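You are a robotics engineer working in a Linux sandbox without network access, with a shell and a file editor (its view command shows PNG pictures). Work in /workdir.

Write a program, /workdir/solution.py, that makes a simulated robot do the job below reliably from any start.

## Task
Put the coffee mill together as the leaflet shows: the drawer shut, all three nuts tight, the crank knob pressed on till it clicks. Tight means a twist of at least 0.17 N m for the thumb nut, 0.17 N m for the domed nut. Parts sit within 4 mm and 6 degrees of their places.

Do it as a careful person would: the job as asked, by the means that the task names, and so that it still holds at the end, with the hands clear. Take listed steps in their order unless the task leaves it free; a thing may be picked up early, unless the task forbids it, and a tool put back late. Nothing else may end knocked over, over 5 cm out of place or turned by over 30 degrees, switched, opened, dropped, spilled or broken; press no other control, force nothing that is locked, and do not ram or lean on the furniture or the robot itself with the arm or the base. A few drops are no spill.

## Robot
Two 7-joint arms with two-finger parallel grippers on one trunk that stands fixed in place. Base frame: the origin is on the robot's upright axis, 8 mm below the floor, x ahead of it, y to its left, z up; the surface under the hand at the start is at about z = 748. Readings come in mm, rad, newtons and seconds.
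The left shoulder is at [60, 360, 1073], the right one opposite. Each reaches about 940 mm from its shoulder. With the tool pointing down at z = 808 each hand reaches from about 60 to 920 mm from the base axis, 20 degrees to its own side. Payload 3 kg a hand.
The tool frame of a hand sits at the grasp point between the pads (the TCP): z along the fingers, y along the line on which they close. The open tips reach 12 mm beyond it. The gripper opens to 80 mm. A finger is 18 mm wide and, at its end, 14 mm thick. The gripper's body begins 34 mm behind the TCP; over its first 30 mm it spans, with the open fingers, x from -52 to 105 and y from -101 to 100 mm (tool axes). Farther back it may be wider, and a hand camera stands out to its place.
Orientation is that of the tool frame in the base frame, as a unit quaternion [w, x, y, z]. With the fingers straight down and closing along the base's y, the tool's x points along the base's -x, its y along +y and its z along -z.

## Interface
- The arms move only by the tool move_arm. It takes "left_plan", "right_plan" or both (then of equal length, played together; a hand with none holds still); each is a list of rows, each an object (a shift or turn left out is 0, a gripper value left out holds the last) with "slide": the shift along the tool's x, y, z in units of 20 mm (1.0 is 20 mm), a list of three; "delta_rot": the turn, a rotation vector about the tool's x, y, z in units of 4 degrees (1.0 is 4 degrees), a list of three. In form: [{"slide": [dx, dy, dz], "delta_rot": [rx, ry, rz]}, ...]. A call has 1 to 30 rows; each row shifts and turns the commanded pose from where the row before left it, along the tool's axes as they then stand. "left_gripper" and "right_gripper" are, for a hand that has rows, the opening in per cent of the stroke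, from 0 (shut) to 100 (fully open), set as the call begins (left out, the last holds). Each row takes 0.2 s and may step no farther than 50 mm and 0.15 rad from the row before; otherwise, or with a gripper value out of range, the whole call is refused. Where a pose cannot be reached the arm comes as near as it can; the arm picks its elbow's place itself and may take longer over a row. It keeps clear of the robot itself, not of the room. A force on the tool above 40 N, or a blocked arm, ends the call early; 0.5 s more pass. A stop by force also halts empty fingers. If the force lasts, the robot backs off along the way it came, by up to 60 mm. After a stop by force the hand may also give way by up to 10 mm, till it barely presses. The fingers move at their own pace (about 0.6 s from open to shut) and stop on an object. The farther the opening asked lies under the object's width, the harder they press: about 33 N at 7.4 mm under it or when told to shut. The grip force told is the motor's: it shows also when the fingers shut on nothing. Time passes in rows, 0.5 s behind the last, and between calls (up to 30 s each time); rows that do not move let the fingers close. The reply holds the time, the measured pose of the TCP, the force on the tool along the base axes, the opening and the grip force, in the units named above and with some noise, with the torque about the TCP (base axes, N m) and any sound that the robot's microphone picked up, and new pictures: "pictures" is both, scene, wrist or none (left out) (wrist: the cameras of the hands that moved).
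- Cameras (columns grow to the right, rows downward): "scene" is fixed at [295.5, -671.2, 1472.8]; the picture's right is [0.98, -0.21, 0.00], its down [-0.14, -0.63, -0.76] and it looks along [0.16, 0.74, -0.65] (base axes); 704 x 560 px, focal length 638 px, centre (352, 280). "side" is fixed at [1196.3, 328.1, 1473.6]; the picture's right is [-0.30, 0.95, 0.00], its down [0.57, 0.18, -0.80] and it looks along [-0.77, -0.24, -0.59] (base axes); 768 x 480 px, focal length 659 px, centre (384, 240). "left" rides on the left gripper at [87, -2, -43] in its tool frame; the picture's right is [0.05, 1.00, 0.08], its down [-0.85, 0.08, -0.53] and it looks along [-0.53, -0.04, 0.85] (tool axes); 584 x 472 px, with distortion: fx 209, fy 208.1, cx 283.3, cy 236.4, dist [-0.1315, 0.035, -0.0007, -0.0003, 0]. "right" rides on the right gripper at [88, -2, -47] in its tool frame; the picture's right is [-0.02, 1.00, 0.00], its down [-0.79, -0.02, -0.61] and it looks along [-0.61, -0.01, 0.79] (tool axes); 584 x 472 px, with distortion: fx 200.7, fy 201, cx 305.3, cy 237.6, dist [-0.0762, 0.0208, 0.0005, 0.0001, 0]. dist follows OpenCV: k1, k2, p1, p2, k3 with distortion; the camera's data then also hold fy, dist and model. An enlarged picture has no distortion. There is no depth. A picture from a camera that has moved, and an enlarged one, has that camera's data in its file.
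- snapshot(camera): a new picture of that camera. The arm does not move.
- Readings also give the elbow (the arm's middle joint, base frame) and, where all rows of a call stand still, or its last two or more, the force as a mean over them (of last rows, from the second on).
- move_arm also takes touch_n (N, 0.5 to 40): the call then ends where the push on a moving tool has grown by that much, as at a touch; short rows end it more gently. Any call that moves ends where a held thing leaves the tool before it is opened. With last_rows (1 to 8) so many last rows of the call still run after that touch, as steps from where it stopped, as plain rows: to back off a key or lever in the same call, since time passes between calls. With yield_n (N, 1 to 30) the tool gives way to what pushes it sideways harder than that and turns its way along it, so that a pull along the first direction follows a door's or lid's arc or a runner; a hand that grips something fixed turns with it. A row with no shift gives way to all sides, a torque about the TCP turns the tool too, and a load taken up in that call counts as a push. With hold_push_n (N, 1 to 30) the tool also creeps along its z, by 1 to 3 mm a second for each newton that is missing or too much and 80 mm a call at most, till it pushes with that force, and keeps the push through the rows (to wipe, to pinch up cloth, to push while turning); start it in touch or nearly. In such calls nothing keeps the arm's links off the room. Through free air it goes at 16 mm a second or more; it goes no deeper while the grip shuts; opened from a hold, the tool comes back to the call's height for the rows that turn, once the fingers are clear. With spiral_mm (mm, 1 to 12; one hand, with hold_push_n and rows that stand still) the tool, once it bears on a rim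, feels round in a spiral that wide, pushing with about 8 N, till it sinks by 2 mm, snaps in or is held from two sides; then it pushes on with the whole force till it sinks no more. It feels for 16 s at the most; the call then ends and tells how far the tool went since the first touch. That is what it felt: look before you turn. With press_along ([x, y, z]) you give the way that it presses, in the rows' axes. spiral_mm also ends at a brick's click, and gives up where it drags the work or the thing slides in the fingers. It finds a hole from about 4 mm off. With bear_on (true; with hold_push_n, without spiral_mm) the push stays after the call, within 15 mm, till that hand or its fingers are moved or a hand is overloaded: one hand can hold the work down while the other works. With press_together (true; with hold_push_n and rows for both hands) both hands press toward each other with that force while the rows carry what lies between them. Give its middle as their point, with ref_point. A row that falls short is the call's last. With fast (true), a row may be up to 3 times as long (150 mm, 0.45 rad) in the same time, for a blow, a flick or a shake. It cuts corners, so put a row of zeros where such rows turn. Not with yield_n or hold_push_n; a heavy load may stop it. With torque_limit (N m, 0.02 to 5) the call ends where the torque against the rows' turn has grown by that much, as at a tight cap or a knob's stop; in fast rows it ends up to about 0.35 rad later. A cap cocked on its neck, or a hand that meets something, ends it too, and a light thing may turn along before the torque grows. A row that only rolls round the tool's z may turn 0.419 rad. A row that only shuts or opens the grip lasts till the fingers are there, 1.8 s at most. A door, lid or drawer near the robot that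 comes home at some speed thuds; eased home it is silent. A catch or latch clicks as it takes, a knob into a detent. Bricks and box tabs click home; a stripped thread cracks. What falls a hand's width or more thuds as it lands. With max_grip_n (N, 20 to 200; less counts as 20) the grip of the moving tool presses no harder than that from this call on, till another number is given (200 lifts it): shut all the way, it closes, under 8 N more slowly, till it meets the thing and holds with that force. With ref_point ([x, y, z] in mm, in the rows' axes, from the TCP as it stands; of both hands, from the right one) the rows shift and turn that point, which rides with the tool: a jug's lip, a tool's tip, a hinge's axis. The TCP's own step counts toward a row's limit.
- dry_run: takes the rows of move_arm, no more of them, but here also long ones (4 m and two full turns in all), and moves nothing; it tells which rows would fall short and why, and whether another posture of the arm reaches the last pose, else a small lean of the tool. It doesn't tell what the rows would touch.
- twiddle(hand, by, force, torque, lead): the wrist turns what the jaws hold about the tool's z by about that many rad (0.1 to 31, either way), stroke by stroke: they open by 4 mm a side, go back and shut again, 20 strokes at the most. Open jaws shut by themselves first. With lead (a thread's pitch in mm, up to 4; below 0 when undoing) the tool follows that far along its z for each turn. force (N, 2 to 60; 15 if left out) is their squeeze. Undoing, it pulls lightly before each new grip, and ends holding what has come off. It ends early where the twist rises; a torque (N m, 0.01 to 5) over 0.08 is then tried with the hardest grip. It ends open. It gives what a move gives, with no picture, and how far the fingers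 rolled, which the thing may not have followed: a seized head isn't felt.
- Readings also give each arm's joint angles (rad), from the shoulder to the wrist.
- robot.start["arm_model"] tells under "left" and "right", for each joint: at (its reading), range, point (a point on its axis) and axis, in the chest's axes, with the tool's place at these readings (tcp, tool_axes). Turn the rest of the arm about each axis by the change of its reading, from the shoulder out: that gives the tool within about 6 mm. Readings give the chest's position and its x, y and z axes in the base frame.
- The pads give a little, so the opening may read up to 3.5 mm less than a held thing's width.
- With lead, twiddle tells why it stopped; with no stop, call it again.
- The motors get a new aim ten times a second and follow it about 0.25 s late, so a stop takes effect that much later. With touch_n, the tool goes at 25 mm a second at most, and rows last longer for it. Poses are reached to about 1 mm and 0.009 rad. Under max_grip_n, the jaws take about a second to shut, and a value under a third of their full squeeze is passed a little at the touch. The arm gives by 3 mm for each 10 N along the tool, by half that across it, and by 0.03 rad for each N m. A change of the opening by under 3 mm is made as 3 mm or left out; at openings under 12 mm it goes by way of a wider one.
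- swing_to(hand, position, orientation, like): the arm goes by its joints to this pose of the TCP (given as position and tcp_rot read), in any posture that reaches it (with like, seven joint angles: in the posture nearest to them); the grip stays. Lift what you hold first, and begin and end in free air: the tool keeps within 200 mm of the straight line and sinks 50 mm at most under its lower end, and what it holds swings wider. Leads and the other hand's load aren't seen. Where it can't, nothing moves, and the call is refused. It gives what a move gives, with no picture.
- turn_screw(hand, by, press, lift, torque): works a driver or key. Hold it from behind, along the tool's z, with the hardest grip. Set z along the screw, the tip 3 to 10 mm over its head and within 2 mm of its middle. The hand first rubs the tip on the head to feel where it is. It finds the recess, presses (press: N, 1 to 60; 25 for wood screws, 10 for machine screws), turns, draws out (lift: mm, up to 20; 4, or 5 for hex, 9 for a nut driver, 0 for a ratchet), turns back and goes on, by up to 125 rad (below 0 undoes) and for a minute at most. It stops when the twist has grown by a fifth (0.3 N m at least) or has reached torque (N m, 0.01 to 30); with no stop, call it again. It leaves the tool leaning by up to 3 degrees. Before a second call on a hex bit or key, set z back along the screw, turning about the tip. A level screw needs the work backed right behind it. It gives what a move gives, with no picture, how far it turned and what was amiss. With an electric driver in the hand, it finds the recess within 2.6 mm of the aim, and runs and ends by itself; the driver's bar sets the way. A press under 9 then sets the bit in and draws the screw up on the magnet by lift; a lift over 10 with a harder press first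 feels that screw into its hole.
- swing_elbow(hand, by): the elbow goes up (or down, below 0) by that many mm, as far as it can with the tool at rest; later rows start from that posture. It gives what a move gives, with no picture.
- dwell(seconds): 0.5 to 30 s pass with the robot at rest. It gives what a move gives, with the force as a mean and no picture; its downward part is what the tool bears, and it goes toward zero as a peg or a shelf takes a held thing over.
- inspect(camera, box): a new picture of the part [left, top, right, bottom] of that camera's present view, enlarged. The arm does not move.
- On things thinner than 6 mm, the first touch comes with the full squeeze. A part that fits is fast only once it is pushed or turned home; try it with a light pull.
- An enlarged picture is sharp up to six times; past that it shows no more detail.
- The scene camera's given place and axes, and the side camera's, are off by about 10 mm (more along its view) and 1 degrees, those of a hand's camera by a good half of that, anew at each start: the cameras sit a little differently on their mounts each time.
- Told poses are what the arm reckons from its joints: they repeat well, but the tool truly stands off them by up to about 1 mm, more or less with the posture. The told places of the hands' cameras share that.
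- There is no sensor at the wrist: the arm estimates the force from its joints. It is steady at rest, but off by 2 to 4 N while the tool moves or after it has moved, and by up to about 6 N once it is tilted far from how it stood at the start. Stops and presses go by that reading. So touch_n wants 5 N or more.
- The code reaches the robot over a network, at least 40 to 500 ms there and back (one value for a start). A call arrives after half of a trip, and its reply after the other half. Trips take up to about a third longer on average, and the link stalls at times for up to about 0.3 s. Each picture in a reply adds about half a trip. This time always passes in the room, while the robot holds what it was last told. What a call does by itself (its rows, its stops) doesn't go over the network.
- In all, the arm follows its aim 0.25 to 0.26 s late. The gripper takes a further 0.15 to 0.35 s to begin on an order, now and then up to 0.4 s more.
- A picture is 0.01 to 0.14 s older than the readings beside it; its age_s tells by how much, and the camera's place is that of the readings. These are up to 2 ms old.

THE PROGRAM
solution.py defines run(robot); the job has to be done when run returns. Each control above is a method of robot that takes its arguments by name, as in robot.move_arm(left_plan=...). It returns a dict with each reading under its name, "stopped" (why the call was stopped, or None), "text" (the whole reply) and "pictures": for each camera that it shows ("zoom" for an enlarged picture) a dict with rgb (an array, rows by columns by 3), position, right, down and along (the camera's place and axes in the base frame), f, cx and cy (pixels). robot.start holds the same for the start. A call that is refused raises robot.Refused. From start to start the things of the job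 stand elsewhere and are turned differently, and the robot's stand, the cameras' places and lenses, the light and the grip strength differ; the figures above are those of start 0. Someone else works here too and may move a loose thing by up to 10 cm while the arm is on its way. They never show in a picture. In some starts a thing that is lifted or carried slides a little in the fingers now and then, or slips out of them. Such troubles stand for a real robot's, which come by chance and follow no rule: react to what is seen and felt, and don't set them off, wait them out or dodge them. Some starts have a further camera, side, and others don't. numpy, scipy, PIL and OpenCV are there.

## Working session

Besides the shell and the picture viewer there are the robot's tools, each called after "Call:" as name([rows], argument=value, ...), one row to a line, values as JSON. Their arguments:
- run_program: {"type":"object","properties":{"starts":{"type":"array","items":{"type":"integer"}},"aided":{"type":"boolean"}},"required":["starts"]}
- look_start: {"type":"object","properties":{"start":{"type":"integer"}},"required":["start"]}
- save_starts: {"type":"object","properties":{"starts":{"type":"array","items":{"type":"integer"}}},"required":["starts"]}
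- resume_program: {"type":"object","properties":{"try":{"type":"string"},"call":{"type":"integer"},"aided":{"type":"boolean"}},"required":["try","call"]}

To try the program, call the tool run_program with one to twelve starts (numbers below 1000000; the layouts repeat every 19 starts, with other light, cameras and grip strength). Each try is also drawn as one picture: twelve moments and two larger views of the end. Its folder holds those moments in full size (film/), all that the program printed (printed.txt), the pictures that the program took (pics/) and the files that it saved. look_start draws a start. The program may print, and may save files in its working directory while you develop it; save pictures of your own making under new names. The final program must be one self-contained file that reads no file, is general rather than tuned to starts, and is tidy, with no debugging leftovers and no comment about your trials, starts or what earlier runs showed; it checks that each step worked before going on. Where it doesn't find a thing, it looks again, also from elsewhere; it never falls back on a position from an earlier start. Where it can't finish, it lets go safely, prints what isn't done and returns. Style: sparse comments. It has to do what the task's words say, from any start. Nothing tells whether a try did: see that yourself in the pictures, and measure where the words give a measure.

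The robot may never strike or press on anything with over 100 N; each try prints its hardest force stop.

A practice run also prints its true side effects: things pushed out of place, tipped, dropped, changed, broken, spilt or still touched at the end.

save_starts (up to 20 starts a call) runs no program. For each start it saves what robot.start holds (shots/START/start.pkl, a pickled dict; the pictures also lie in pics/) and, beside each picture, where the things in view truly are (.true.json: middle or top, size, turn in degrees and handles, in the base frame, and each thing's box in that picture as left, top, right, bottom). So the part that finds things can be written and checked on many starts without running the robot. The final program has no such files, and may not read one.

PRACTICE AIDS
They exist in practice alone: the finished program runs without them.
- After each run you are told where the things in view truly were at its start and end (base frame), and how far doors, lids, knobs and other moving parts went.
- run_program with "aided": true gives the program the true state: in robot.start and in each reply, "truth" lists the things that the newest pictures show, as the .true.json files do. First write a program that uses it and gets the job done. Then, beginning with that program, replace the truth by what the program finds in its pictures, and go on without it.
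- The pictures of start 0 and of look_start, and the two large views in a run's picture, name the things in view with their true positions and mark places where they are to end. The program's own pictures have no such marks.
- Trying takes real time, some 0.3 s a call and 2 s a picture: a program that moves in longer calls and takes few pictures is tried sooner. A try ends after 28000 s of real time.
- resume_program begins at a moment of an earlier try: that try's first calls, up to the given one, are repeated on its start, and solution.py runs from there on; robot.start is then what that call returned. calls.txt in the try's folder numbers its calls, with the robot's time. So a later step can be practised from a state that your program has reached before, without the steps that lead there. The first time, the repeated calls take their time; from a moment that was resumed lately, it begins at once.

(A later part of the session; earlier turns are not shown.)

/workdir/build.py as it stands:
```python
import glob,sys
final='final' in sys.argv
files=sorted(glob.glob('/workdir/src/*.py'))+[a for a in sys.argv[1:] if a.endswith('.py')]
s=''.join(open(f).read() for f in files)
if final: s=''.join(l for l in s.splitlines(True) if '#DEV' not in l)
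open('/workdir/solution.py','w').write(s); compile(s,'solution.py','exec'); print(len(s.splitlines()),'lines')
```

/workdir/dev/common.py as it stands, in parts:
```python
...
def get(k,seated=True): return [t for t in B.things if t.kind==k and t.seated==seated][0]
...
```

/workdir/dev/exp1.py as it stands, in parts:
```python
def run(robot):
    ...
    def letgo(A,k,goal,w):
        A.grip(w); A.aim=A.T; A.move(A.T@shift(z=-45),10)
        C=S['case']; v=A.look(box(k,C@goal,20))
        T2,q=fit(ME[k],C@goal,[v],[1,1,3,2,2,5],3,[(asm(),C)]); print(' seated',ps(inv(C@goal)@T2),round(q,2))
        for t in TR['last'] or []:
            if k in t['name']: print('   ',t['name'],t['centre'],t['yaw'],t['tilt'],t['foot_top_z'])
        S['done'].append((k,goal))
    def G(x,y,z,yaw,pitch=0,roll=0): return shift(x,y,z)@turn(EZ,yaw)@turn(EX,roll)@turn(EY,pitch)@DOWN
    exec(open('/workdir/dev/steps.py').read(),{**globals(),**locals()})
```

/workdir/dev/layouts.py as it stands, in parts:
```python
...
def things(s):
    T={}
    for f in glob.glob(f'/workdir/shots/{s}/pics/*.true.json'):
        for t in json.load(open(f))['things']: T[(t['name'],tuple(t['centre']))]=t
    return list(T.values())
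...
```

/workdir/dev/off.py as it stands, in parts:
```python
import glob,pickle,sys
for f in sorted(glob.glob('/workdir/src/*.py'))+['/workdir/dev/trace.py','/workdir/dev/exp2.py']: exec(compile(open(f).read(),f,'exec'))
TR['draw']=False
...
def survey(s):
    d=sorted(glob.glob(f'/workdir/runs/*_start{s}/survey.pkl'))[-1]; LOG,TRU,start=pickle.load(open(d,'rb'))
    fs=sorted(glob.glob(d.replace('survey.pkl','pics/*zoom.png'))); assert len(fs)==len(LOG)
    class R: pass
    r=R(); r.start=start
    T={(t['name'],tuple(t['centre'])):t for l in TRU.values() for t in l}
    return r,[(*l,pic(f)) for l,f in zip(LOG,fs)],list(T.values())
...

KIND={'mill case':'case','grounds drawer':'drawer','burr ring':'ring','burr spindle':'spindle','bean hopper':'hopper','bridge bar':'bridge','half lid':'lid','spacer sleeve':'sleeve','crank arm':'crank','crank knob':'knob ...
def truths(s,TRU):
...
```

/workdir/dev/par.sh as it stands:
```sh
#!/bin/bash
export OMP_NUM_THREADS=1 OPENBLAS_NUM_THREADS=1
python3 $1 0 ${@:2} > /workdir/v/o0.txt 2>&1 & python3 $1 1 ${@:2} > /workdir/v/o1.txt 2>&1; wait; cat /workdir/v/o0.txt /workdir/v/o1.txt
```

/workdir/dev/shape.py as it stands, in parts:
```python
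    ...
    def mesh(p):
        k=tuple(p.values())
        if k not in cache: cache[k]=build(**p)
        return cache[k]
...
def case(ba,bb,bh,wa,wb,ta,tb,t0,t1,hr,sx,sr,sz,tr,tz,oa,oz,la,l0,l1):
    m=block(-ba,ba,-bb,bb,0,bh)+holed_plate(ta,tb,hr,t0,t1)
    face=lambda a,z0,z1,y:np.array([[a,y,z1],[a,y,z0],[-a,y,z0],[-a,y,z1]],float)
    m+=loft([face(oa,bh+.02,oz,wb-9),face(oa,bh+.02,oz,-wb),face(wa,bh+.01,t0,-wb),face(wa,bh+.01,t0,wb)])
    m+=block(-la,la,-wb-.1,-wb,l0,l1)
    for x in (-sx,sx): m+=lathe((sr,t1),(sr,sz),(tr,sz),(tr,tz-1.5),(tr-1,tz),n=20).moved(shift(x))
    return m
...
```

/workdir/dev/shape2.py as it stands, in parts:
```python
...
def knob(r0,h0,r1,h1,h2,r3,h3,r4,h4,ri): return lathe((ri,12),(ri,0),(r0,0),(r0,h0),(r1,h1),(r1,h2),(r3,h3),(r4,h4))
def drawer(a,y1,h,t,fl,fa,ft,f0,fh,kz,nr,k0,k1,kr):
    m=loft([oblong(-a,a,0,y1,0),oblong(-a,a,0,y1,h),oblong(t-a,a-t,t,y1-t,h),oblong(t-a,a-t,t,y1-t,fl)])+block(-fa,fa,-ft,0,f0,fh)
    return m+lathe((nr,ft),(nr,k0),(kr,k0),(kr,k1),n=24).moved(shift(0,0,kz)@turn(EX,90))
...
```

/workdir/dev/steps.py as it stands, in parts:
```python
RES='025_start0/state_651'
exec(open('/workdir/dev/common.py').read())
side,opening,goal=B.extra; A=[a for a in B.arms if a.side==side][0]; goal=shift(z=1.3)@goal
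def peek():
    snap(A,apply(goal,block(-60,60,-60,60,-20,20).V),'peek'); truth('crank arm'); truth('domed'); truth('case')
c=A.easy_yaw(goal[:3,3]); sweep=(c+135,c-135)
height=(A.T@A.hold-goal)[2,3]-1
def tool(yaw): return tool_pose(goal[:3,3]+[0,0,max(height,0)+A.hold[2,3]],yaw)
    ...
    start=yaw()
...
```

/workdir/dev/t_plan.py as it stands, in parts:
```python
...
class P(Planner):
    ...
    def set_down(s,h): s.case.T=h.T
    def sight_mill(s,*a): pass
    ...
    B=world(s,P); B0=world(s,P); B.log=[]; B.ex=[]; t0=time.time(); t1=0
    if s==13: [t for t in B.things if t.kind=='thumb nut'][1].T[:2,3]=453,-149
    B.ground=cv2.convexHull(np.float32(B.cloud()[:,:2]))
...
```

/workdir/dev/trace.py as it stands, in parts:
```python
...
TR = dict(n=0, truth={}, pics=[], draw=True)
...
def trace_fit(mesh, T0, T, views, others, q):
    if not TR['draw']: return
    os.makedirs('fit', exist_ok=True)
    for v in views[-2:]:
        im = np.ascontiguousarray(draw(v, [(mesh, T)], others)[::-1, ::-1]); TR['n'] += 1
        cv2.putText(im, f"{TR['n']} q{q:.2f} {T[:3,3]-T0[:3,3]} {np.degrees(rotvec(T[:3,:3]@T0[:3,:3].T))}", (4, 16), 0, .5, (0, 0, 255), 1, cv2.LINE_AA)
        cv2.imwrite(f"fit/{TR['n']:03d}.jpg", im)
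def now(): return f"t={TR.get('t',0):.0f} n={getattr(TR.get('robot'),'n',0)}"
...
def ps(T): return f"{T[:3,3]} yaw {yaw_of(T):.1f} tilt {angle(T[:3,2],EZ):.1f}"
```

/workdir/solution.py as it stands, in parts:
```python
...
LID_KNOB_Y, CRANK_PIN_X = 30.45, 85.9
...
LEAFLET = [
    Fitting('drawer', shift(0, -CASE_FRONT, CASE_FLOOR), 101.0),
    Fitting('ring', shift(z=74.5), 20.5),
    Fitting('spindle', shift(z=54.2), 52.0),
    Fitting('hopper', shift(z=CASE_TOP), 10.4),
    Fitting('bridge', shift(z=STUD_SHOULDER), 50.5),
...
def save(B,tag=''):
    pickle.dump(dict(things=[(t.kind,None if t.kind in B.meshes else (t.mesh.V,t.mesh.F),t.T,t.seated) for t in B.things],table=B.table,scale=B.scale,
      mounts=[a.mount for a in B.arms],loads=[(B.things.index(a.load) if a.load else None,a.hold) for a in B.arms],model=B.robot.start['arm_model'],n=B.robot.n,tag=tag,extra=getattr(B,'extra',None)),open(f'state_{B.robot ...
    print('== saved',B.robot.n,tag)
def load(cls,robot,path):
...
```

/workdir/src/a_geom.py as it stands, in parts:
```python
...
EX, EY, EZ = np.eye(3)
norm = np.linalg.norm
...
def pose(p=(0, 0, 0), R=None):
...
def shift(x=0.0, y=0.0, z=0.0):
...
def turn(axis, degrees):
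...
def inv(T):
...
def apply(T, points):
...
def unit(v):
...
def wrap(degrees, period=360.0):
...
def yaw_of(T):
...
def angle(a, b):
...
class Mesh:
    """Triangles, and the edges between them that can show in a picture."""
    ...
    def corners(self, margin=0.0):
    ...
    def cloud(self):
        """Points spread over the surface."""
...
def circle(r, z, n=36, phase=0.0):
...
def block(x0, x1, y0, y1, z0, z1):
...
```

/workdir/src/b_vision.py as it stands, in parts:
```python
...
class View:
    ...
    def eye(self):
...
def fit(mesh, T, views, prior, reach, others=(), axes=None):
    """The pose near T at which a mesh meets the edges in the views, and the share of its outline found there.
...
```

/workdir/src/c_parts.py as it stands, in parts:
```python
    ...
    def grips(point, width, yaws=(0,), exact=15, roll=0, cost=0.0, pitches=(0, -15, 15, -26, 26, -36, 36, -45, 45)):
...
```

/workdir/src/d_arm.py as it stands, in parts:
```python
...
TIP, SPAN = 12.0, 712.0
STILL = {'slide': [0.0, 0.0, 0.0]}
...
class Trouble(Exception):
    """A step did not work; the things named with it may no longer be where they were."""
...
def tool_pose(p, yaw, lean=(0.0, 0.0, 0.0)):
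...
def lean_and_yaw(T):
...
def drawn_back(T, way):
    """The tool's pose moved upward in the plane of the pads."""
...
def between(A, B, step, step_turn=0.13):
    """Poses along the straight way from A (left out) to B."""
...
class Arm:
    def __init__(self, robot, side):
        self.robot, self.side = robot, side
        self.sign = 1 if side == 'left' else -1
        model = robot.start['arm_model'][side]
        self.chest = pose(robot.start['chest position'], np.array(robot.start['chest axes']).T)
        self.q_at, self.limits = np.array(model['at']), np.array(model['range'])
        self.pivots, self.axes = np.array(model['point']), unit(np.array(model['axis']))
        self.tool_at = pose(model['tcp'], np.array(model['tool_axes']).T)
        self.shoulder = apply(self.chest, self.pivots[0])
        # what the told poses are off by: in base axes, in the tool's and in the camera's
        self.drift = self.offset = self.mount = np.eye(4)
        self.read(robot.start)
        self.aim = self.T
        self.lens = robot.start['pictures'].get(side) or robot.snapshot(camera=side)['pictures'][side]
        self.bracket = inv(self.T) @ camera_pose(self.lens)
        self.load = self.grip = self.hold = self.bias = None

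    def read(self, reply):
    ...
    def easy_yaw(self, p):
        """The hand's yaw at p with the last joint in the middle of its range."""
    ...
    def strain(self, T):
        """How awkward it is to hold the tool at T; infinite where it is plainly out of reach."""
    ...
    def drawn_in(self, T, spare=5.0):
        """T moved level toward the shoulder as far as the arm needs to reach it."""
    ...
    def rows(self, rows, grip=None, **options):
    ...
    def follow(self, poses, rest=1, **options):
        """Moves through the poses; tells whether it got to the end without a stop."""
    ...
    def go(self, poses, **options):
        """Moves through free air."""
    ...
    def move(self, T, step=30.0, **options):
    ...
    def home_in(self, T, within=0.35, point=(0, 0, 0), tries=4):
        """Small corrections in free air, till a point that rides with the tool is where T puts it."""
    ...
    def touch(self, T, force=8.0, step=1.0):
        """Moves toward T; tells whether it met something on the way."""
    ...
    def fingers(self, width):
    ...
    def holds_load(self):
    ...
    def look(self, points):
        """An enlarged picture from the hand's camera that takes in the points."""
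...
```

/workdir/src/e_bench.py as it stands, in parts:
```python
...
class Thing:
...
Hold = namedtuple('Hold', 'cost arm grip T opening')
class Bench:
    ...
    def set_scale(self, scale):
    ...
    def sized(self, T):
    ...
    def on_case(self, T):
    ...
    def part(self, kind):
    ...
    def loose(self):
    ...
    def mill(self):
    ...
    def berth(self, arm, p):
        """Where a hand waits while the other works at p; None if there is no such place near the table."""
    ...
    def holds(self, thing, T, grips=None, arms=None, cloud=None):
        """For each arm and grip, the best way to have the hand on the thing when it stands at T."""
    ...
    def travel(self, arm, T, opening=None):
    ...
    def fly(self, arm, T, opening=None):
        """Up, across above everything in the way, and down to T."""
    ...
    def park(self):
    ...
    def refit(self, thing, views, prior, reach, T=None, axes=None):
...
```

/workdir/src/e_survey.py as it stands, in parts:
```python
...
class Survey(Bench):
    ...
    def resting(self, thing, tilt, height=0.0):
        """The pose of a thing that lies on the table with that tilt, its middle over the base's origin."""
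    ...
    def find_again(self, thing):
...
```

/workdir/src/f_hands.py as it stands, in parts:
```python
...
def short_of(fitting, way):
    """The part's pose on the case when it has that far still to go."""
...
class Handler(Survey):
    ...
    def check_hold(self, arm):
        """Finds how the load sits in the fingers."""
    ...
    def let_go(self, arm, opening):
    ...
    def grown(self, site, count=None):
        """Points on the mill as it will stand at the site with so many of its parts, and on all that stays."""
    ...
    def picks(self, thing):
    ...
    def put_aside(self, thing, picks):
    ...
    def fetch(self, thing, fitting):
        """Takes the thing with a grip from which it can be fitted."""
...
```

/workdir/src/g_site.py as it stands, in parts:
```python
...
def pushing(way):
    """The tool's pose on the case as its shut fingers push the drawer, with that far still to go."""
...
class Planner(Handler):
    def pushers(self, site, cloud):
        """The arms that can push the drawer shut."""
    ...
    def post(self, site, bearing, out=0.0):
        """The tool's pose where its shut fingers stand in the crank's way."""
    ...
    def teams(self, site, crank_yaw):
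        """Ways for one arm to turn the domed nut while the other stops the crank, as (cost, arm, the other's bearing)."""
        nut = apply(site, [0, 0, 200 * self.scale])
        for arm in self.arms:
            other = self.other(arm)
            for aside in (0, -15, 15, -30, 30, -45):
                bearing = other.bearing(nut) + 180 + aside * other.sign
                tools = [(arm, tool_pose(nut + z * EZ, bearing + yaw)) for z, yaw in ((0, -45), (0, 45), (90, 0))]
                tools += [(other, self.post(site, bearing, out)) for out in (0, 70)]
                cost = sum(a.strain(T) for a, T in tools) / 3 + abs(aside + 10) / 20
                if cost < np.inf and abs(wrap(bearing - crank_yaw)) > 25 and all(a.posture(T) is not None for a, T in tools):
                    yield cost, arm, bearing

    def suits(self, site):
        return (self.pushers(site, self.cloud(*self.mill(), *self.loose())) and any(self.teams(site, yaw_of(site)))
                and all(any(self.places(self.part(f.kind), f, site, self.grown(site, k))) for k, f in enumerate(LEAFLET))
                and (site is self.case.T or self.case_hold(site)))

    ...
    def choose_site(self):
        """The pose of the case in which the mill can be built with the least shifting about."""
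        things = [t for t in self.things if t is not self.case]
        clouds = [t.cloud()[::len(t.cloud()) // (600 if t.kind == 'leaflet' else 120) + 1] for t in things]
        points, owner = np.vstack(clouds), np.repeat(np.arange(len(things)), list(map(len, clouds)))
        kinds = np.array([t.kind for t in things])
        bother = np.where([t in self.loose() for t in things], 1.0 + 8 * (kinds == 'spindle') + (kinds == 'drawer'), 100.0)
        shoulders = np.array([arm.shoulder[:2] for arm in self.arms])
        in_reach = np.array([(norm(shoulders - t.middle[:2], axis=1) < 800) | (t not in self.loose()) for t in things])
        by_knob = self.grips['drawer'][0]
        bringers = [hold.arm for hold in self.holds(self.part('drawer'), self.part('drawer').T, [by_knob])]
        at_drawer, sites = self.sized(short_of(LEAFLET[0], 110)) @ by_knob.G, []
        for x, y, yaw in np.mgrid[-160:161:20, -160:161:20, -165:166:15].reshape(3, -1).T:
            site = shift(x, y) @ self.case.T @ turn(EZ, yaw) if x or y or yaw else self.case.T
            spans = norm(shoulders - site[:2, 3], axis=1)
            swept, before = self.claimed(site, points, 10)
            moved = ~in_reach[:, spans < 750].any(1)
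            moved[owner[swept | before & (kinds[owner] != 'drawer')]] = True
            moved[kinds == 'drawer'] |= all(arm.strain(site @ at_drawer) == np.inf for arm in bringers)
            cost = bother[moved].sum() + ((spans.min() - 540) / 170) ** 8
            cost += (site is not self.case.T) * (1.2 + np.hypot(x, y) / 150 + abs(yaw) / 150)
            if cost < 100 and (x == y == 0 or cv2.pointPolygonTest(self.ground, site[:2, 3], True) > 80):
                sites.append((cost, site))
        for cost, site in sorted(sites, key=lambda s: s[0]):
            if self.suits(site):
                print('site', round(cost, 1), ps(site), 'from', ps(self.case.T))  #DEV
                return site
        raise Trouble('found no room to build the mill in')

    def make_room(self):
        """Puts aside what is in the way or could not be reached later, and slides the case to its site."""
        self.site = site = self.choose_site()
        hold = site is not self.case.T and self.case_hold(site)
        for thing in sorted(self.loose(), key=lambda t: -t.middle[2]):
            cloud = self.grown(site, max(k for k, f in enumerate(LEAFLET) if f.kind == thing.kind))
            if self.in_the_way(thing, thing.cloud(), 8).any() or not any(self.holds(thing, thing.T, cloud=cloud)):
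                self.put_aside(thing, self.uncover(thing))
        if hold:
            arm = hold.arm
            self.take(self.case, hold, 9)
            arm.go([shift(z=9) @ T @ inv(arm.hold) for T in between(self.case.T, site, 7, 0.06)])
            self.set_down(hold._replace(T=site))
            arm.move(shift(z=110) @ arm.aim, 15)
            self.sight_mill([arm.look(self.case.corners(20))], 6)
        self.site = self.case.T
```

View /workdir/v/a.png

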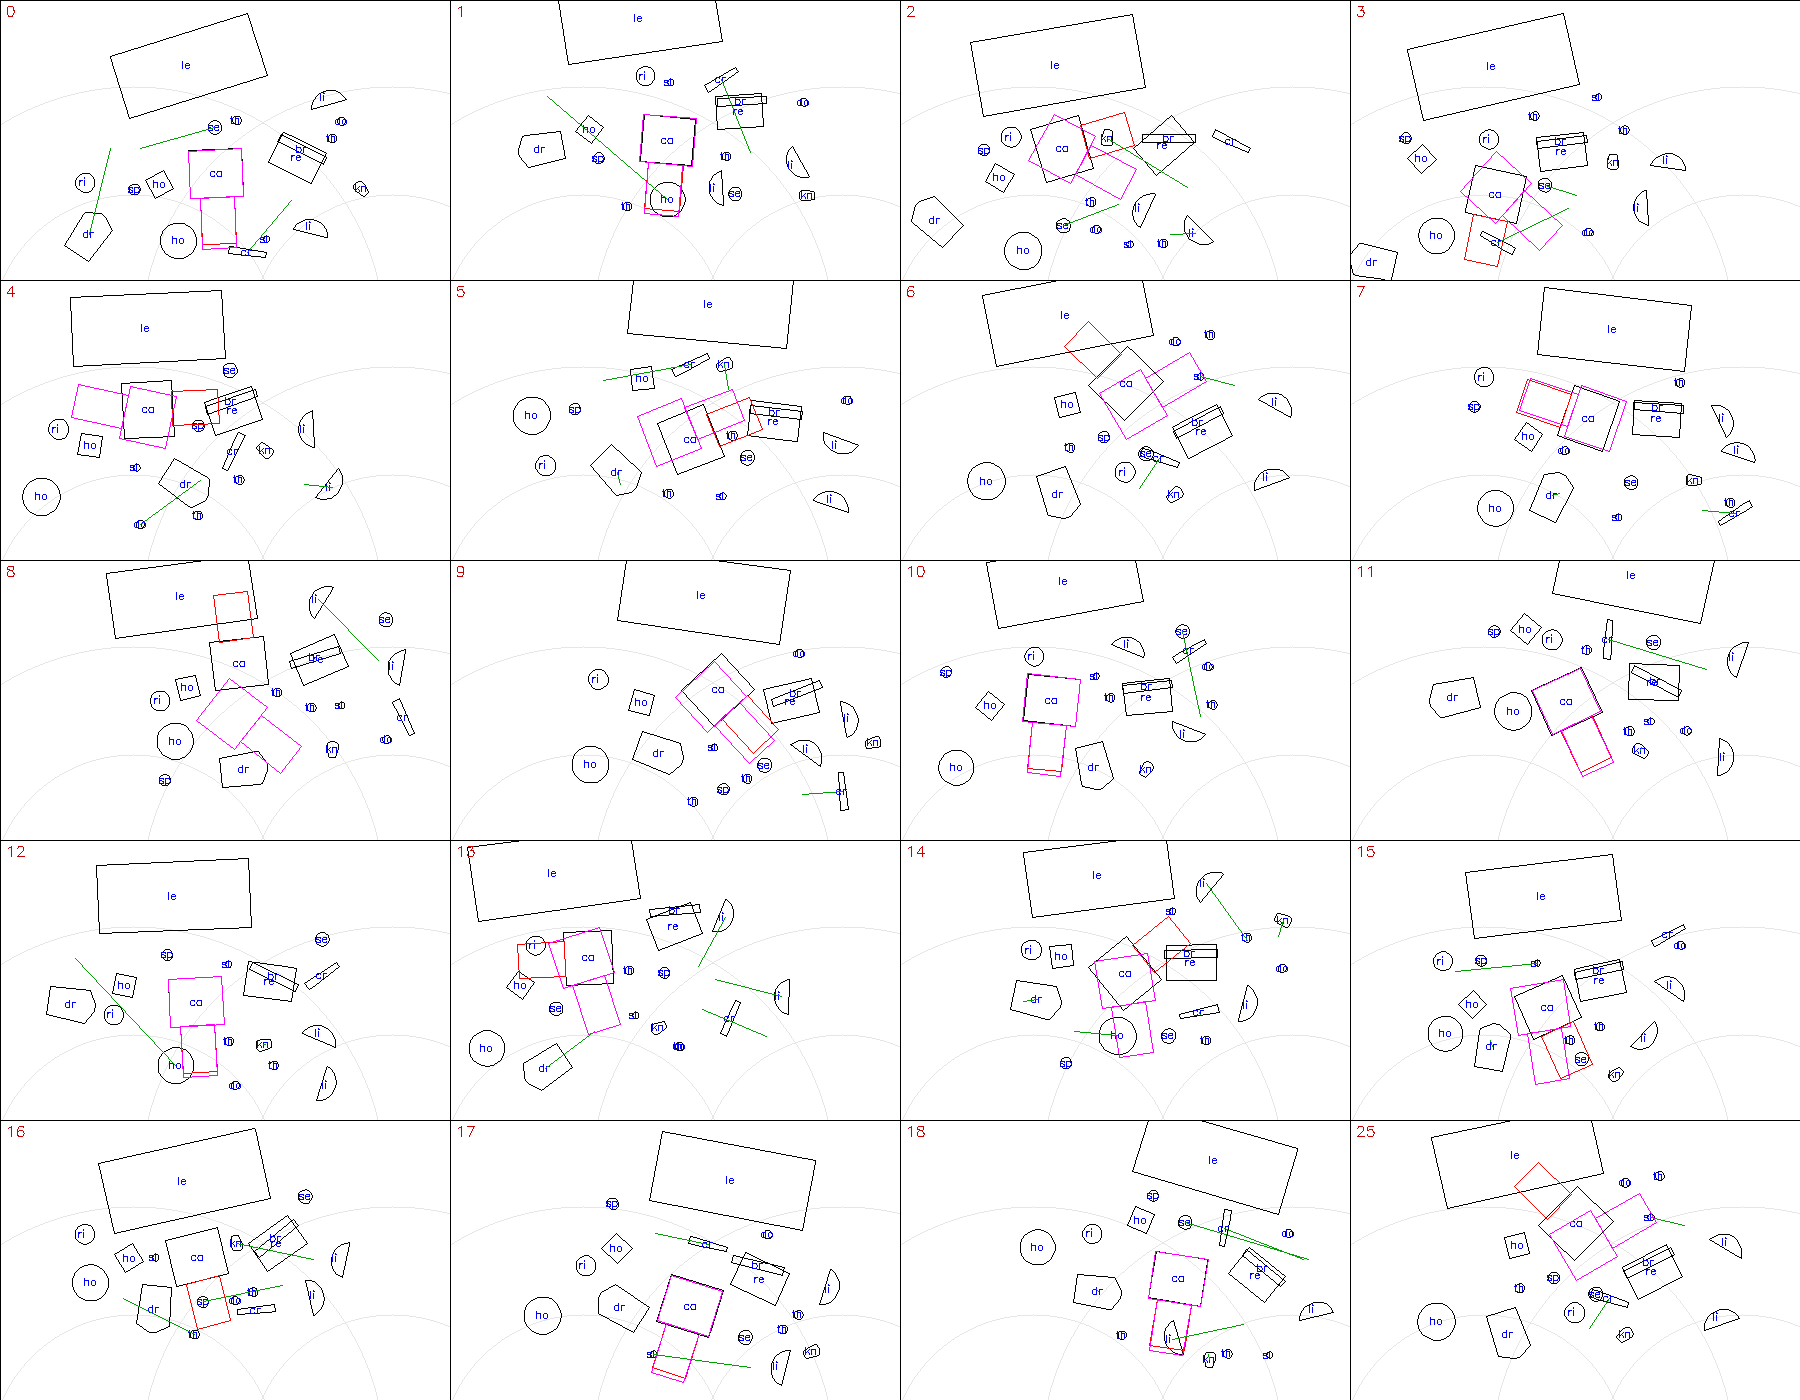

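```bash
cd /workdir && python3 - <<'EOF'
p='src/g_site.py'; s=open(p).read()
s=s.replace('''    def suits(self, site):
        return (self.pushers(''','''    def boxed_in(self, thing, site, grown=True):
        count = max(k for k, f in enumerate(LEAFLET) if f.kind == thing.kind) if grown else 0
        return not any(self.holds(thing, thing.T, cloud=self.grown(site, count)))

    def suits(self, site):
        return (self.pushers(''')
s=s.replace('''        for cost, site in sorted(sites, key=lambda s: s[0]):
            if self.suits(site):''','''        for cost, site in sorted(sites, key=lambda s: s[0]):
            if not any(self.boxed_in(t, site) for t in stuck) and self.suits(site):''')
s=s.replace('''        bother = np.where([t in self.loose() for t in things], 1.0 + 8 * (kinds == 'spindle') + (kinds == 'drawer'), 100.0)''','''        stuck = [t for t in self.loose() if self.boxed_in(t, self.case.T, False)]
        movable = [t in self.loose() and t not in stuck for t in things]
        bother = np.where(movable, 1.0 + 8 * (kinds == 'spindle') + (kinds == 'drawer'), 100.0)''')
s=s.replace('''            cloud = self.grown(site, max(k for k, f in enumerate(LEAFLET) if f.kind == thing.kind))
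''','').replace("or not any(self.holds(thing, thing.T, cloud=cloud)):","or self.boxed_in(thing, site):")
open(p,'w').write(s)
EOF
cat > src/h_fit.py <<'EOF'


# ---------------------------------------------------------------- fitting the parts

PITCH, TIGHT, NUT_GRIP = 1.0, 0.24, 30


def likeliest(misses):
    """Where to try next for a hole that is not at any of the misses; it is less sure along the camera's view."""
    grid = np.mgrid[-3:3.01:0.15, -2.1:2.11:0.15].transpose(1, 2, 0)
    chance = (1 + ((grid / [1.3, 0.9]) ** 2).sum(-1)) ** -2.5
    for miss in misses:
        chance *= 1 - 0.7 * np.exp(-(norm(grid - miss, axis=-1) / 0.42) ** 4)
    return grid.reshape(-1, 2)[cv2.GaussianBlur(chance, (0, 0), 2).argmax()]


def ramp(a, b, step):
    """Angles from a to b that begin gently."""
    done = np.cumsum(np.minimum(step / 3 * np.arange(1, 99), step))
    return [*(a + np.sign(b - a) * done[done < abs(b - a)]), b]


class Fitter(Planner):
    def look_past_load(self, arm, points):
        view = arm.look(points)
        view.blockers += [(arm.load.mesh, arm.T @ arm.hold)] if arm.load else []
        return view

    def look_at_mill(self, arm):
        points = np.vstack([t.cloud()[::20] for t in self.mill()])
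        return self.look_past_load(arm, points[points[:, 2] > self.table + (90 if self.part('ring').seated else 0)])

    def spin(self, degrees):
        """Turns the model of the spindle and of all that turns with it."""
        axis = self.part('spindle').T
        for thing in self.mill():
            if thing.kind in ('spindle', 'setting ring', 'crank', 'domed nut', 'knob'):
                thing.T = axis @ turn(EZ, degrees) @ inv(axis) @ thing.T

    def sight_host(self, host, views):
        if host.kind == 'crank':
            host.T = self.refit(host, views, [0.5, 0.5, 0.2, 0, 0, 3], 3)[0]
            return
        lean = 0.3 if self.part('bridge').seated else 1.0
        fits = [self.refit(host, views, [0, 0, 0.2, lean, lean, 6], 2, host.T @ turn(EZ, yaw)) for yaw in (0, -15, 15, -30, 30, 45)]
        host.T = max(fits, key=lambda f: f[1])[0]
        print('  host', ps(inv(self.case.T) @ host.T), apply(inv(self.case.T) @ host.T, [0, 0, 140]), [(round(yaw_of(T)), round(float(q), 2)) for T, q in fits], true('spindle'))  #DEV

    def way_in(self, fitting, way):
        """The part's pose when it has that far still to go, on whatever it is threaded onto."""
        T = self.case.T @ short_of(fitting._replace(seat=self.sized(fitting.seat)), way)
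        host = fitting.host and self.part(fitting.host).T
        if fitting.host == 'crank':
            T[:2, 3] = apply(host, np.array([CRANK_PIN_X, 0, 20]) * self.scale)[:2]
        elif fitting.host and (fitting.kind != 'bridge' or way > 20.3 * self.scale):
            T[:2, 3] = apply(host, [0, 0, T[2, 3] - host[2, 3]])[:2]
        return T @ turn(EZ, wrap(yaw_of(host) - yaw_of(T), 90)) if fitting.kind in ('setting ring', 'crank') else T

    def line_up(self, arm, fitting, path):
        """Brings the load before its place, and looks how the two stand."""
        depth = fitting.depth * self.scale
        aside = 26 * (fitting.kind in ('bridge', 'crank'))
        first = path(depth + 10) @ inv(arm.hold)
        self.travel(arm, shift(z=50) @ first @ shift(y=aside))
        views = [self.look_at_mill(arm)]
        self.sight_mill(views, 4)
        self.check_hold(arm)
        size = 50 if fitting.kind in ('drawer', 'ring', 'spindle', 'hopper', 'lid') else 18
        near = apply(path(0.0), block(-size, size, -size, size, -5, min(depth, 50) + 5).V)
        views.append(self.look_past_load(arm, near))
        arm.move(shift(z=4 * (fitting.kind == 'drawer')) @ path(depth + 10) @ inv(arm.hold) @ shift(y=aside), 10)
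        views.append(self.look_past_load(arm, near))
        self.sight_mill(views)
        if fitting.host:
            self.sight_host(self.part(fitting.host), views[1:])
        self.check_hold(arm)

    def lower(self, arm, fitting, path):
        """Lowers the load along its path, feeling round where it meets an edge; tells how far it has still to go."""
        across = np.array([unit(np.cross(EZ, arm.T[:3, 1])), unit(arm.T[:3, 1] * [1, 1, 0])])
        depth, offset, twist = fitting.depth * self.scale, np.zeros(2), 0.0

        def tool(way):
            return pose(offset @ across) @ path(way) @ turn(EZ, twist) @ inv(arm.hold)

        def left():
            return (arm.T @ arm.hold - path(0.0))[2, 3]

        def aside():
            return across @ (arm.T @ arm.hold - path(left()))[:3, 3]

        arm.go(between(arm.aim, tool(depth + 8), 8) + between(tool(depth + 8), tool(depth + 2.5), 2))
        arm.home_in(tool(depth + 2.5), point=arm.hold[:3, 3], tries=2)
        for _ in range(5):
            arm.follow([tool(way) for way in np.arange(left() - 1, fitting.release - 4, -1.5)], touch_n=7)
            edge, misses = left(), [aside(), offset]
            print('  down to', round(edge, 2), aside(), arm.force, now())  #DEV
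            if edge < fitting.release + fitting.slack:
                break
            for peck in range(24 if edge > depth - 4 or fitting.kind == 'bridge' else 9):
                offset, twist = likeliest(misses), fitting.play * (0, 1, -1)[peck % 3]
                lifted = shift(z=tool(edge + 1.5)[2, 3] - arm.aim[2, 3]) @ arm.aim
                arm.go([lifted, *(tool(edge + way) for way in (1.5, 1.5, 0, -1.5, -3))], rest=0)
                misses += [aside(), offset]
                print('    peck', round(edge - left(), 2), offset, aside(), twist, arm.force)  #DEV
                if left() < edge - 1.6:
                    break
            else:
                break
        return left()

    def slide_in(self, arm, fitting, path):
        """Lays the drawer's end on the ledge before its opening and slides it in; tells how far it has still to go."""
        depth = fitting.depth * self.scale

        def tool(way, z):
            return path(way) @ shift(aside, 0, z) @ inv(arm.hold)

        for aside in (0.0, 0.8, -0.8, 1.6, -1.6):
            arm.move(tool(depth + 3.5, 4), 3)
            arm.home_in(tool(depth + 3.5, 4), point=apply(arm.hold, [0, depth, 0]), tries=2)
            arm.follow(between(arm.aim, tool(depth + 3.5, -1.3), 1.5) + [tool(depth - way, -1) for way in np.arange(-3, 12, 1.5)],
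                       touch_n=10)
            self.sight_mill([self.look_at_mill(arm)], 12)
            left = -(inv(path(0.0)) @ arm.T @ arm.hold)[1, 3]
            print('  drawer in', round(depth - left, 1), arm.force)  #DEV
            if left < depth - 6:
                arm.touch(tool(fitting.release, 0), 10, 3)
                return -(inv(path(0.0)) @ arm.T @ arm.hold)[1, 3]
            arm.move(tool(depth + 6, 0), 3)
            arm.move(tool(depth + 10, 4), 3)
            self.check_hold(arm)
        return depth

    def look_over(self, arm, thing, *starts):
        """Looks at a part from where the hand is and from higher up; tells whether it is near one of the poses."""
        views = [arm.look(thing.corners(20))]
        arm.move(arm.drawn_in(shift(z=55) @ arm.aim), 14)
        views += [arm.look(thing.corners(20)), self.look_at_mill(arm)]
        starts = [inv(self.case.T) @ T for T in (thing.T, *starts)]
        self.sight_mill(views, 3)
        fits = [self.refit(thing, views[:2], [1.5, 1.5, 3, 2, 2, 4], 3, self.case.T @ T) for T in starts]
        thing.T, quality = max(fits, key=lambda f: f[1])
        print('  over', thing.kind, ps(inv(self.case.T) @ thing.T), [round(float(q), 2) for _, q in fits], true(thing.kind, self, thing))  #DEV
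        return quality > MILL_FIT

    def off_seat(self, thing, fitting):
        """How far the part is short of its seat, how far beside its way there, and how much it leans."""
        off = inv(self.way_in(fitting, 0.0)) @ thing.T
        way = (short_of(fitting, 1.0) - fitting.seat)[:3, 3]
        return off[:3, 3] @ way, norm(np.cross(off[:3, 3], way)), angle(off[:3, 2], EZ)

    def mount(self, fitting):
        loads = [arm.load for arm in self.arms]
        thing = max((t for t in self.loose() if t.kind == fitting.kind), key=lambda t: t in loads)
        hold = self.fetch(thing, fitting)
        arm, way_round = hold.arm, pose(R=inv(self.on_case(fitting.seat)) @ hold.T)

        def path(way):
            return self.way_in(fitting, way) @ way_round

        self.line_up(arm, fitting, path)
        left = (self.slide_in if fitting.kind == 'drawer' else self.lower)(arm, fitting, path)
        if left > fitting.depth * self.scale - 2.2:
            arm.move(path(left + 12) @ inv(arm.hold), 4)
            raise Trouble(f'the {thing.kind} did not go in')
        self.let_go(arm, hold.opening)
        thing.seated = True
        try:
            seen = self.look_over(arm, thing, path(0.0))
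        except Trouble:
            seen = False
        short, beside, lean = self.off_seat(thing, fitting)
        print(' mounted', thing.kind, np.array([short, beside, lean]), now())  #DEV
        thing.seated = seen and short < fitting.slack + 0.5 and beside < 3 and lean < (5 if fitting.slack < 3 else 12)
        if not thing.seated:
            raise Trouble(f'the {thing.kind} is not in its place', *([] if seen else [thing]))
        return thing

    def shut(self, drawer, fitting):
        arms = self.pushers(self.case.T, self.cloud(*self.mill()))
        if not arms:
            raise Trouble('there is no room to push the drawer')
        arm, way = arms[0], max(self.off_seat(drawer, fitting)[0], 0) / self.scale + 12
        self.travel(arm, shift(z=30) @ self.on_case(pushing(way + 10)), 0)
        self.sight_mill([self.look_at_mill(arm)], 4)
        arm.move(self.on_case(pushing(way)), 8)
        arm.touch(self.on_case(pushing(-2.0)), 12, 2)
        print('  pushed', ps(inv(self.on_case(pushing(0))) @ arm.T), arm.force)  #DEV
        arm.go(between(arm.aim, self.on_case(pushing(12)), 4))
        arm.move(shift(z=30) @ self.on_case(pushing(30)), 10)
        before, drawer.T = drawer.T, self.on_case(fitting.seat)
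        if not self.look_over(arm, drawer, self.way_in(fitting, 6.0), before) or self.off_seat(drawer, fitting)[0] > 1.8:
            raise Trouble('the drawer is not shut')

    def come_over(self, arm, thing, yaw, opening):
        """Brings the hand over a part of the mill and finds just where it is."""
        top = apply(thing.T, [0, 0, thing.mesh.V[:, 2].max() + TIP])
        self.travel(arm, tool_pose(top + 75 * EZ, yaw), 45)
        views = [self.look_at_mill(arm), arm.look(thing.corners(16))]
        self.sight_mill(views[:1], 4)
        top = apply(thing.T, [0, 0, thing.mesh.V[:, 2].max() + TIP])
        arm.move(tool_pose(top + 16 * EZ, yaw), 14)
        views.append(arm.look(thing.corners(16)))
        self.sight_mill(views)
        thing.T, quality = self.refit(thing, views[1:], [1, 1, 2, 1, 1, 0], 2)
        print('  come over', ps(inv(self.case.T) @ thing.T), round(quality, 2))  #DEV
        if quality < MILL_FIT:
            raise Trouble(f'the {thing.kind} is not where it was', self.case)
        arm.fingers(opening)

    def handiest(self, thing, lift):
        """The arm that stands most easily over a part."""
        p = thing.middle + lift * EZ
        return min(self.arms, key=lambda arm: arm.strain(tool_pose(p, arm.easy_yaw(p))) + arm.miss(pose(p))[0] / 500)

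    def screw(self, arm, nut, fitting, first, last):
        """Runs the nut down in strokes between two yaws; tells whether it then stands the twist that makes it tight."""
        seat, height = self.way_in(fitting, 0.0)[:3, 3], max(self.off_seat(nut, fitting)[0], 0)
        grip = self.grips[nut.kind][0]

        def tool(yaw):
            return tool_pose(seat + (max(height - 0.6, 0) + grip.G[2, 3]) * EZ, yaw)

        def stroke(end, step, **limit):
            arm.follow([arm.aim, *map(tool, ramp(first, end, step))], rest=0, grip=0, max_grip_n=NUT_GRIP, **limit)
            held, stopped, yaw = arm.width, arm.stopped, first + wrap(lean_and_yaw(arm.aim)[1] - first + 160) - 160
            print('   stroke', round(first - yaw), round(height, 1), arm.width, arm.force, arm.torque[2], bool(stopped))  #DEV
            if abs(held - grip.width) > 3.5 or stopped and 'torque' not in stopped:
                raise Trouble(f'the fingers lost the {nut.kind}')
            arm.go([arm.aim, *map(tool, ramp(yaw, first, 23.5))], rest=0, grip=grip.width + 7)
            return bool(stopped)

        if arm.touch(tool(first), 10, 3) and arm.miss(tool(first))[0] > 2:
            raise Trouble(f'the fingers met something by the {nut.kind}')
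        arm.home_in(tool(first), tries=2)
        while height > -0.4:
            stroke(last, 23.5)
            height -= PITCH * (first - last) / 360
        for _ in range(int(900 / (first - last))):
            if all(stroke(first - 60, 6, torque_limit=TIGHT) for _ in range(2)):
                stroke(first - 30, 6)
                return True
            stroke(last, 23.5)
        return False

    def tighten(self, nut, fitting):
        opening = self.grips[nut.kind][0].width + 7
        if nut.kind == 'thumb nut':
            arm, sweep = self.handiest(nut, 100), 130
            yaw = arm.easy_yaw(nut.middle)
        else:
            teams = list(self.teams(self.case.T, yaw_of(self.part('crank').T)))
            if not teams:
                raise Trouble('found no way to hold the crank')
            (_, arm, yaw), sweep = min(teams, key=lambda team: team[0]), 42
        self.come_over(arm, nut, yaw + sweep, opening)
        other = self.other(arm)
        if fitting.host:
            self.fly(other, shift(z=30) @ self.post(self.case.T, yaw, 80), 0)
            other.move(self.post(self.case.T, yaw, 30), 12)
            other.move(self.post(self.case.T, yaw), 6)
            print('  post', other.miss(self.post(self.case.T, yaw)), other.force)  #DEV
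        try:
            tight = self.screw(arm, nut, fitting, yaw + sweep, yaw - sweep)
        finally:
            if fitting.host:
                other.move(self.post(self.case.T, yaw - 5, 30), 6)
                other.move(shift(z=30) @ self.post(self.case.T, yaw, 80), 12)
                self.fly(other, self.berth(other, nut.middle))
                self.spin(yaw + 13 - yaw_of(self.part('crank').T))
        arm.move(shift(z=35) @ arm.aim, 8)
        before, nut.T = nut.T, self.way_in(fitting, 0.0)
        if not self.look_over(arm, nut, before, shift(z=3) @ nut.T) or self.off_seat(nut, fitting)[0] > 1.5 or not tight:
            raise Trouble(f'the {nut.kind} is not tight')

    def sight_crank(self, arm):
        crank, axis = self.part('crank'), self.part('spindle').T
        view = arm.look(apply(self.case.T, circle(100 * self.scale, 185 * self.scale)))
        prior = [0.4, 0.4, 0.3, 0, 0, 5]
        T, quality = self.refit(crank, [view], prior, 8)
        if quality < SURE_FIT:
            starts = (axis @ turn(EZ, yaw) @ inv(axis) @ crank.T for yaw in range(0, 360, 6))
            T, quality = max((fit(crank.mesh, T, [view], prior, 5, [self.part('domed nut').solid]) for T in starts), key=lambda f: f[1])
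        self.spin(yaw_of(T) - yaw_of(crank.T))
        print('  crank', ps(inv(self.case.T) @ T), round(quality, 2), true('crank'), true('spindle'), true('setting ring'), true('case'))  #DEV

    def point_crank(self):
        """Turns the crank, by the tight domed nut, the way that the leaflet shows."""
        nut, grip = self.part('domed nut'), self.grips['domed nut'][0]
        arm = self.handiest(nut, 110)
        for _ in range(5):
            p, yaw = apply(nut.T, grip.G[:3, 3]), arm.easy_yaw(nut.middle)
            self.travel(arm, tool_pose(p + 105 * EZ, yaw), 45)
            self.sight_crank(arm)
            self.sight_mill([self.look_at_mill(arm)], 3)
            error = wrap(yaw_of(self.case.T) - yaw_of(self.part('crank').T))
            if abs(error) < 1.5:
                return
            self.come_over(arm, nut, yaw - error / 2, grip.width + 7)
            p = apply(nut.T, grip.G[:3, 3])
            arm.touch(tool_pose(p, yaw - error / 2), 10, 3)
            arm.go([arm.aim] + [tool_pose(p, yaw + error * k) for k in -np.cos(np.linspace(0, np.pi, int(abs(error) / 5) + 4)) / 2],
                   rest=3, grip=0, max_grip_n=NUT_GRIP)
            arm.fingers(grip.width + 7)
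            self.spin(error)
            arm.move(shift(z=35) @ arm.aim, 8)
        raise Trouble('the crank does not point the way of the leaflet')

    def press(self, knob, fitting):
        arm = self.handiest(knob, 100)
        yaw = arm.easy_yaw(knob.middle)
        self.come_over(arm, knob, yaw, 0)
        seat = self.way_in(fitting, 0.0)
        home = tool_pose(apply(seat, [0, 0, knob.mesh.V[:, 2].max() + TIP]), yaw)
        arm.home_in(shift(z=self.off_seat(knob, fitting)[0] + 4) @ home, tries=2)
        clicked = False
        for force in (14, 22, 29, 36):
            arm.touch(shift(z=-20) @ home, force)
            clicked = clicked or 'click' in arm.text
            print('  pressed', force, (arm.T - home)[:3, 3], arm.force)  #DEV
            if clicked:
                break
        arm.move(shift(z=30) @ home, 6)
        before, knob.T = knob.T, seat
        if not self.look_over(arm, knob, before) or self.off_seat(knob, fitting)[0] > (2.0 if clicked else 0.8):
            raise Trouble('the knob has not clicked on')
EOF
cat > src/i_job.py <<'EOF'


# ---------------------------------------------------------------- the job

class Job(Fitter):
    def __init__(self, robot):
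        super().__init__(robot)
        self.lost = []

    def free_hands(self):
        """Notes loads that are gone, and takes empty hands off whatever they are on."""
        for arm in self.arms:
            arm.rows([STILL] * 2)
            arm.aim = arm.T
            if arm.load and not arm.holds_load():
                thing, arm.load = arm.load, None
                if thing is not self.case:
                    thing.T = shift(*arm.T[:2, 3]) @ self.resting(thing, np.eye(4))
                self.lost.append(thing)
            if not arm.load and arm.squeeze > 5 and arm.width > 2:
                arm.fingers(arm.width + 7)
            if arm.load is self.case:
                self.set_down(Hold(0.0, arm, arm.grip, shift(z=self.table - (arm.T @ arm.hold)[2, 3]) @ arm.T @ arm.hold, arm.width + 7))
            elif arm.T[2, 3] < self.table + 290:
                arm.touch(arm.drawn_in(drawn_back(arm.T, 30)), 12, 4)

    def recover(self):
        self.free_hands()
        while self.lost:
            thing = self.lost[0]
            if any(arm.load is thing for arm in self.arms):
                self.put_aside(thing, self.picks(thing))
            else:
                self.find_again(thing)
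            self.lost = [t for t in self.lost if t is not thing]

    def insist(self, step, *args):
        for attempt in range(7):
            try:
                if attempt:
                    self.recover()
                return step(*args)
            except (Trouble, self.robot.Refused) as trouble:
                print(f'{trouble}; trying again')
                on_trouble(self, trouble)  #DEV
                self.lost += getattr(trouble, 'things', ())
                last = trouble
        raise Trouble(str(last))

    def assemble(self, undone):
        finish = {'drawer': self.shut, 'thumb nut': self.tighten, 'domed nut': self.tighten, 'knob': self.press}
        while undone:
            fitting = undone[0]
            thing = self.insist(self.mount, fitting)
            if fitting.kind in finish:
                save(self, (len(undone), thing))  #DEV
                self.insist(finish[fitting.kind], thing, fitting)
            if fitting.kind in ('domed nut', 'knob'):
                self.insist(self.point_crank)
            undone.pop(0)
            save(self, (len(undone), None))  #DEV

    def withdraw(self):
        for arm in self.arms:
            if arm.load:
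                self.put_aside(arm.load, self.picks(arm.load))
        self.park()


def run(robot):
    job, undone = Job(robot), list(LEAFLET)
    try:
        job.insist(job.survey)
        job.insist(job.make_room)
        job.assemble(undone)
        print('The mill is put together.')
    except Trouble as trouble:
        print(f'Gave up: {trouble}. Not done: {", ".join(f.kind for f in undone)}.')
    try:
        job.insist(job.withdraw)
    except Trouble as trouble:
        print(f'The hands are not clear: {trouble}.')
EOF
cat > dev/exp2.py <<'EOF'

import traceback, json, io
class Counted:
    def __init__(s,r,n=0): s.r=r; s.n=n; s.start=r.start; s.Refused=r.Refused; TR['robot']=s
    def __getattr__(s,k):
        f=getattr(s.r,k)
        def g(**a):
            s.n+=1; return f(**a)
        return g
def save(B,tag=''):
    ix=lambda t: None if t is None else B.things.index(t)
    if isinstance(tag,tuple): tag=(tag[0],ix(tag[1]))
    pickle.dump(dict(things=[(t.kind,None if t.kind in B.meshes else (t.mesh.V,t.mesh.F),t.T,t.seated) for t in B.things],table=B.table,scale=B.scale,ground=B.ground,site=B.site,
      arms=[dict(drift=a.drift,offset=a.offset,mount=a.mount,hold=a.hold,bias=a.bias,lens=a.lens,bracket=a.bracket,load=ix(a.load),grip=a.load and [g is a.grip for g in B.grips[a.load.kind]].index(True)) for a in B.arms],
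      middle=B.middle,model=B.robot.start['arm_model'],n=B.robot.n,tag=tag),open(f'state_{B.robot.n}.pkl','wb'))
    print('== saved',B.robot.n,tag,now())
def load(cls,robot,path):
    S=pickle.load(open(path,'rb')); robot.start['arm_model']=S['model']; robot.n=S['n']
    robot.start['pictures']={k:a['lens'] for k,a in zip(('left','right'),S['arms'])}
    B=cls(robot); B.table=S['table']; B.set_scale(S['scale']); B.ground=S['ground']; B.site=S['site']; B.middle=S['middle']
    for k,m,T,se in S['things']:
        t=Thing(k,B.meshes[k] if m is None else Mesh(*m),T); t.seated=se; B.things.append(t)
    B.case=B.part('case')
    for a,d in zip(B.arms,S['arms']):
        a.__dict__.update(d); a.aim=a.T
        if a.load is not None: a.load=B.things[a.load]; a.grip=B.grips[a.load.kind][a.grip]
    return B,S['tag']
NAME={'case':'mill case','drawer':'grounds drawer','ring':'burr ring','spindle':'burr spindle','hopper':'bean hopper','bridge':'bridge bar','lid':'half lid','sleeve':'spacer sleeve','crank':'crank arm','knob':'crank knob'}
def true(k,B=None,thing=None):
    L=[t for t in TR.get('last') or [] if t['name']==NAME.get(k,k)]
    if not L: return ''
    if thing is None: return f"T:{k[:3]} yaw {L[0]['yaw']:.0f}"
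    t=min(L,key=lambda t:norm(t['centre']-thing.middle)); return f"T: d{t['centre']-thing.middle} yaw {wrap(t['yaw']-yaw_of(B.case.T)):.0f} tilt {t['tilt']}"
def on_trouble(B,e):
    tb=traceback.extract_tb(e.__traceback__); print('!! TROUBLE',now(),'>'.join(f.name for f in tb[1:]))
    TR['troubles']=TR.get('troubles',0)+1
    if TR['troubles']>=TR.get('most',6): raise SystemError('too many troubles')
def run(robot):
    robot=Counted(robot); C={}; exec(open('/workdir/dev/config.py').read(),C); TR['most']=C.get('MOST',6); TR['draw']=C.get('DRAW',True)
    try:
        if robot.start['t']>0: B,tag=load(Job,robot,'/workdir/runs/'+C['RES']+'.pkl')
        else:
            B=Job(robot); TR['draw']=False; B.insist(B.survey); tag='survey'; save(B,tag); TR['draw']=C.get('DRAW',True)
        if tag=='survey': B.insist(B.make_room); tag=(14,None); save(B,tag)
        undone=LEAFLET[14-tag[0]:C.get('UPTO',14)]
        if tag[1] is not None:
            real=B.mount
            def once(f): B.mount=real; return B.things[tag[1]]
            B.mount=once
        if C.get('EXEC'): exec(open('/workdir/dev/steps.py').read(),{**globals(),**locals()})
        else: B.assemble(undone); B.withdraw(); print('DONE',now())
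    except (Exception) as e: print('FAILED',now(),traceback.format_exc()[-900:])
    print('\n'*40)
EOF
echo "UPTO=5; MOST=4" > dev/config.py
python3 - <<'EOF'
p='/workdir/dev/trace.py'; s=open(p).read()
s=s.replace("    for v in views[-2:]:","    for v in views[-1:]:").replace('''cv2.imwrite(f"fit/{TR['n']:03d}.jpg", im)''','''cv2.imwrite(f"fit/{getattr(TR.get('robot'),'n',0):04d}_{TR['n']%100:02d}.jpg", im)''')
open(p,'w').write(s)
EOF
python3 build.py dev/trace.py dev/exp2.py && python3 -c "import solution" && dev/par.sh dev/t_plan.py [16,0] | cut -c1-250; df -h /workdir | tail -1; du -sh runs
```

```text
2158 lines
site 11.9 [599.33 142.59 735.43] yaw -136.0 tilt 0.0 from [619.33 182.59 735.43] yaw -76.0 tilt 0.0
16 [spiL1>1] [knoR12>11] casL1 | draL1>2 rinL1>2 spiL1>1 hopL8>9 briR1>2 thuR2>1 thuL1>1 lidL1>1 lidR1>2 sleL1>2 setR3>1 craL1>3 [domR5>5] domR1>1 knoR7>6 team 4.9 left 253 18 18
site 3.0 [517.69 129.18 748.62] yaw -87.5 tilt 0.0 from [517.69 129.18 748.62] yaw -87.5 tilt 0.0
0 [craR1>1] | [draL1>2] draL2>2 rinL1>2 spiL1>1 hopR8>9 briR1>1 thuL3>3 thuR1>1 lidL2>2 lidR1>2 sleL1>2 [setL7>6] setL1>1 craR1>2 domR1>1 knoR6>6 team 4.3 left 242 9 15
/dev/vda        252G  2.5G   79G   4% /
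779M	runs
```

```bash
cd /workdir && echo "UPTO=14; MOST=4" > dev/config.py
```

```text
(no output)
```

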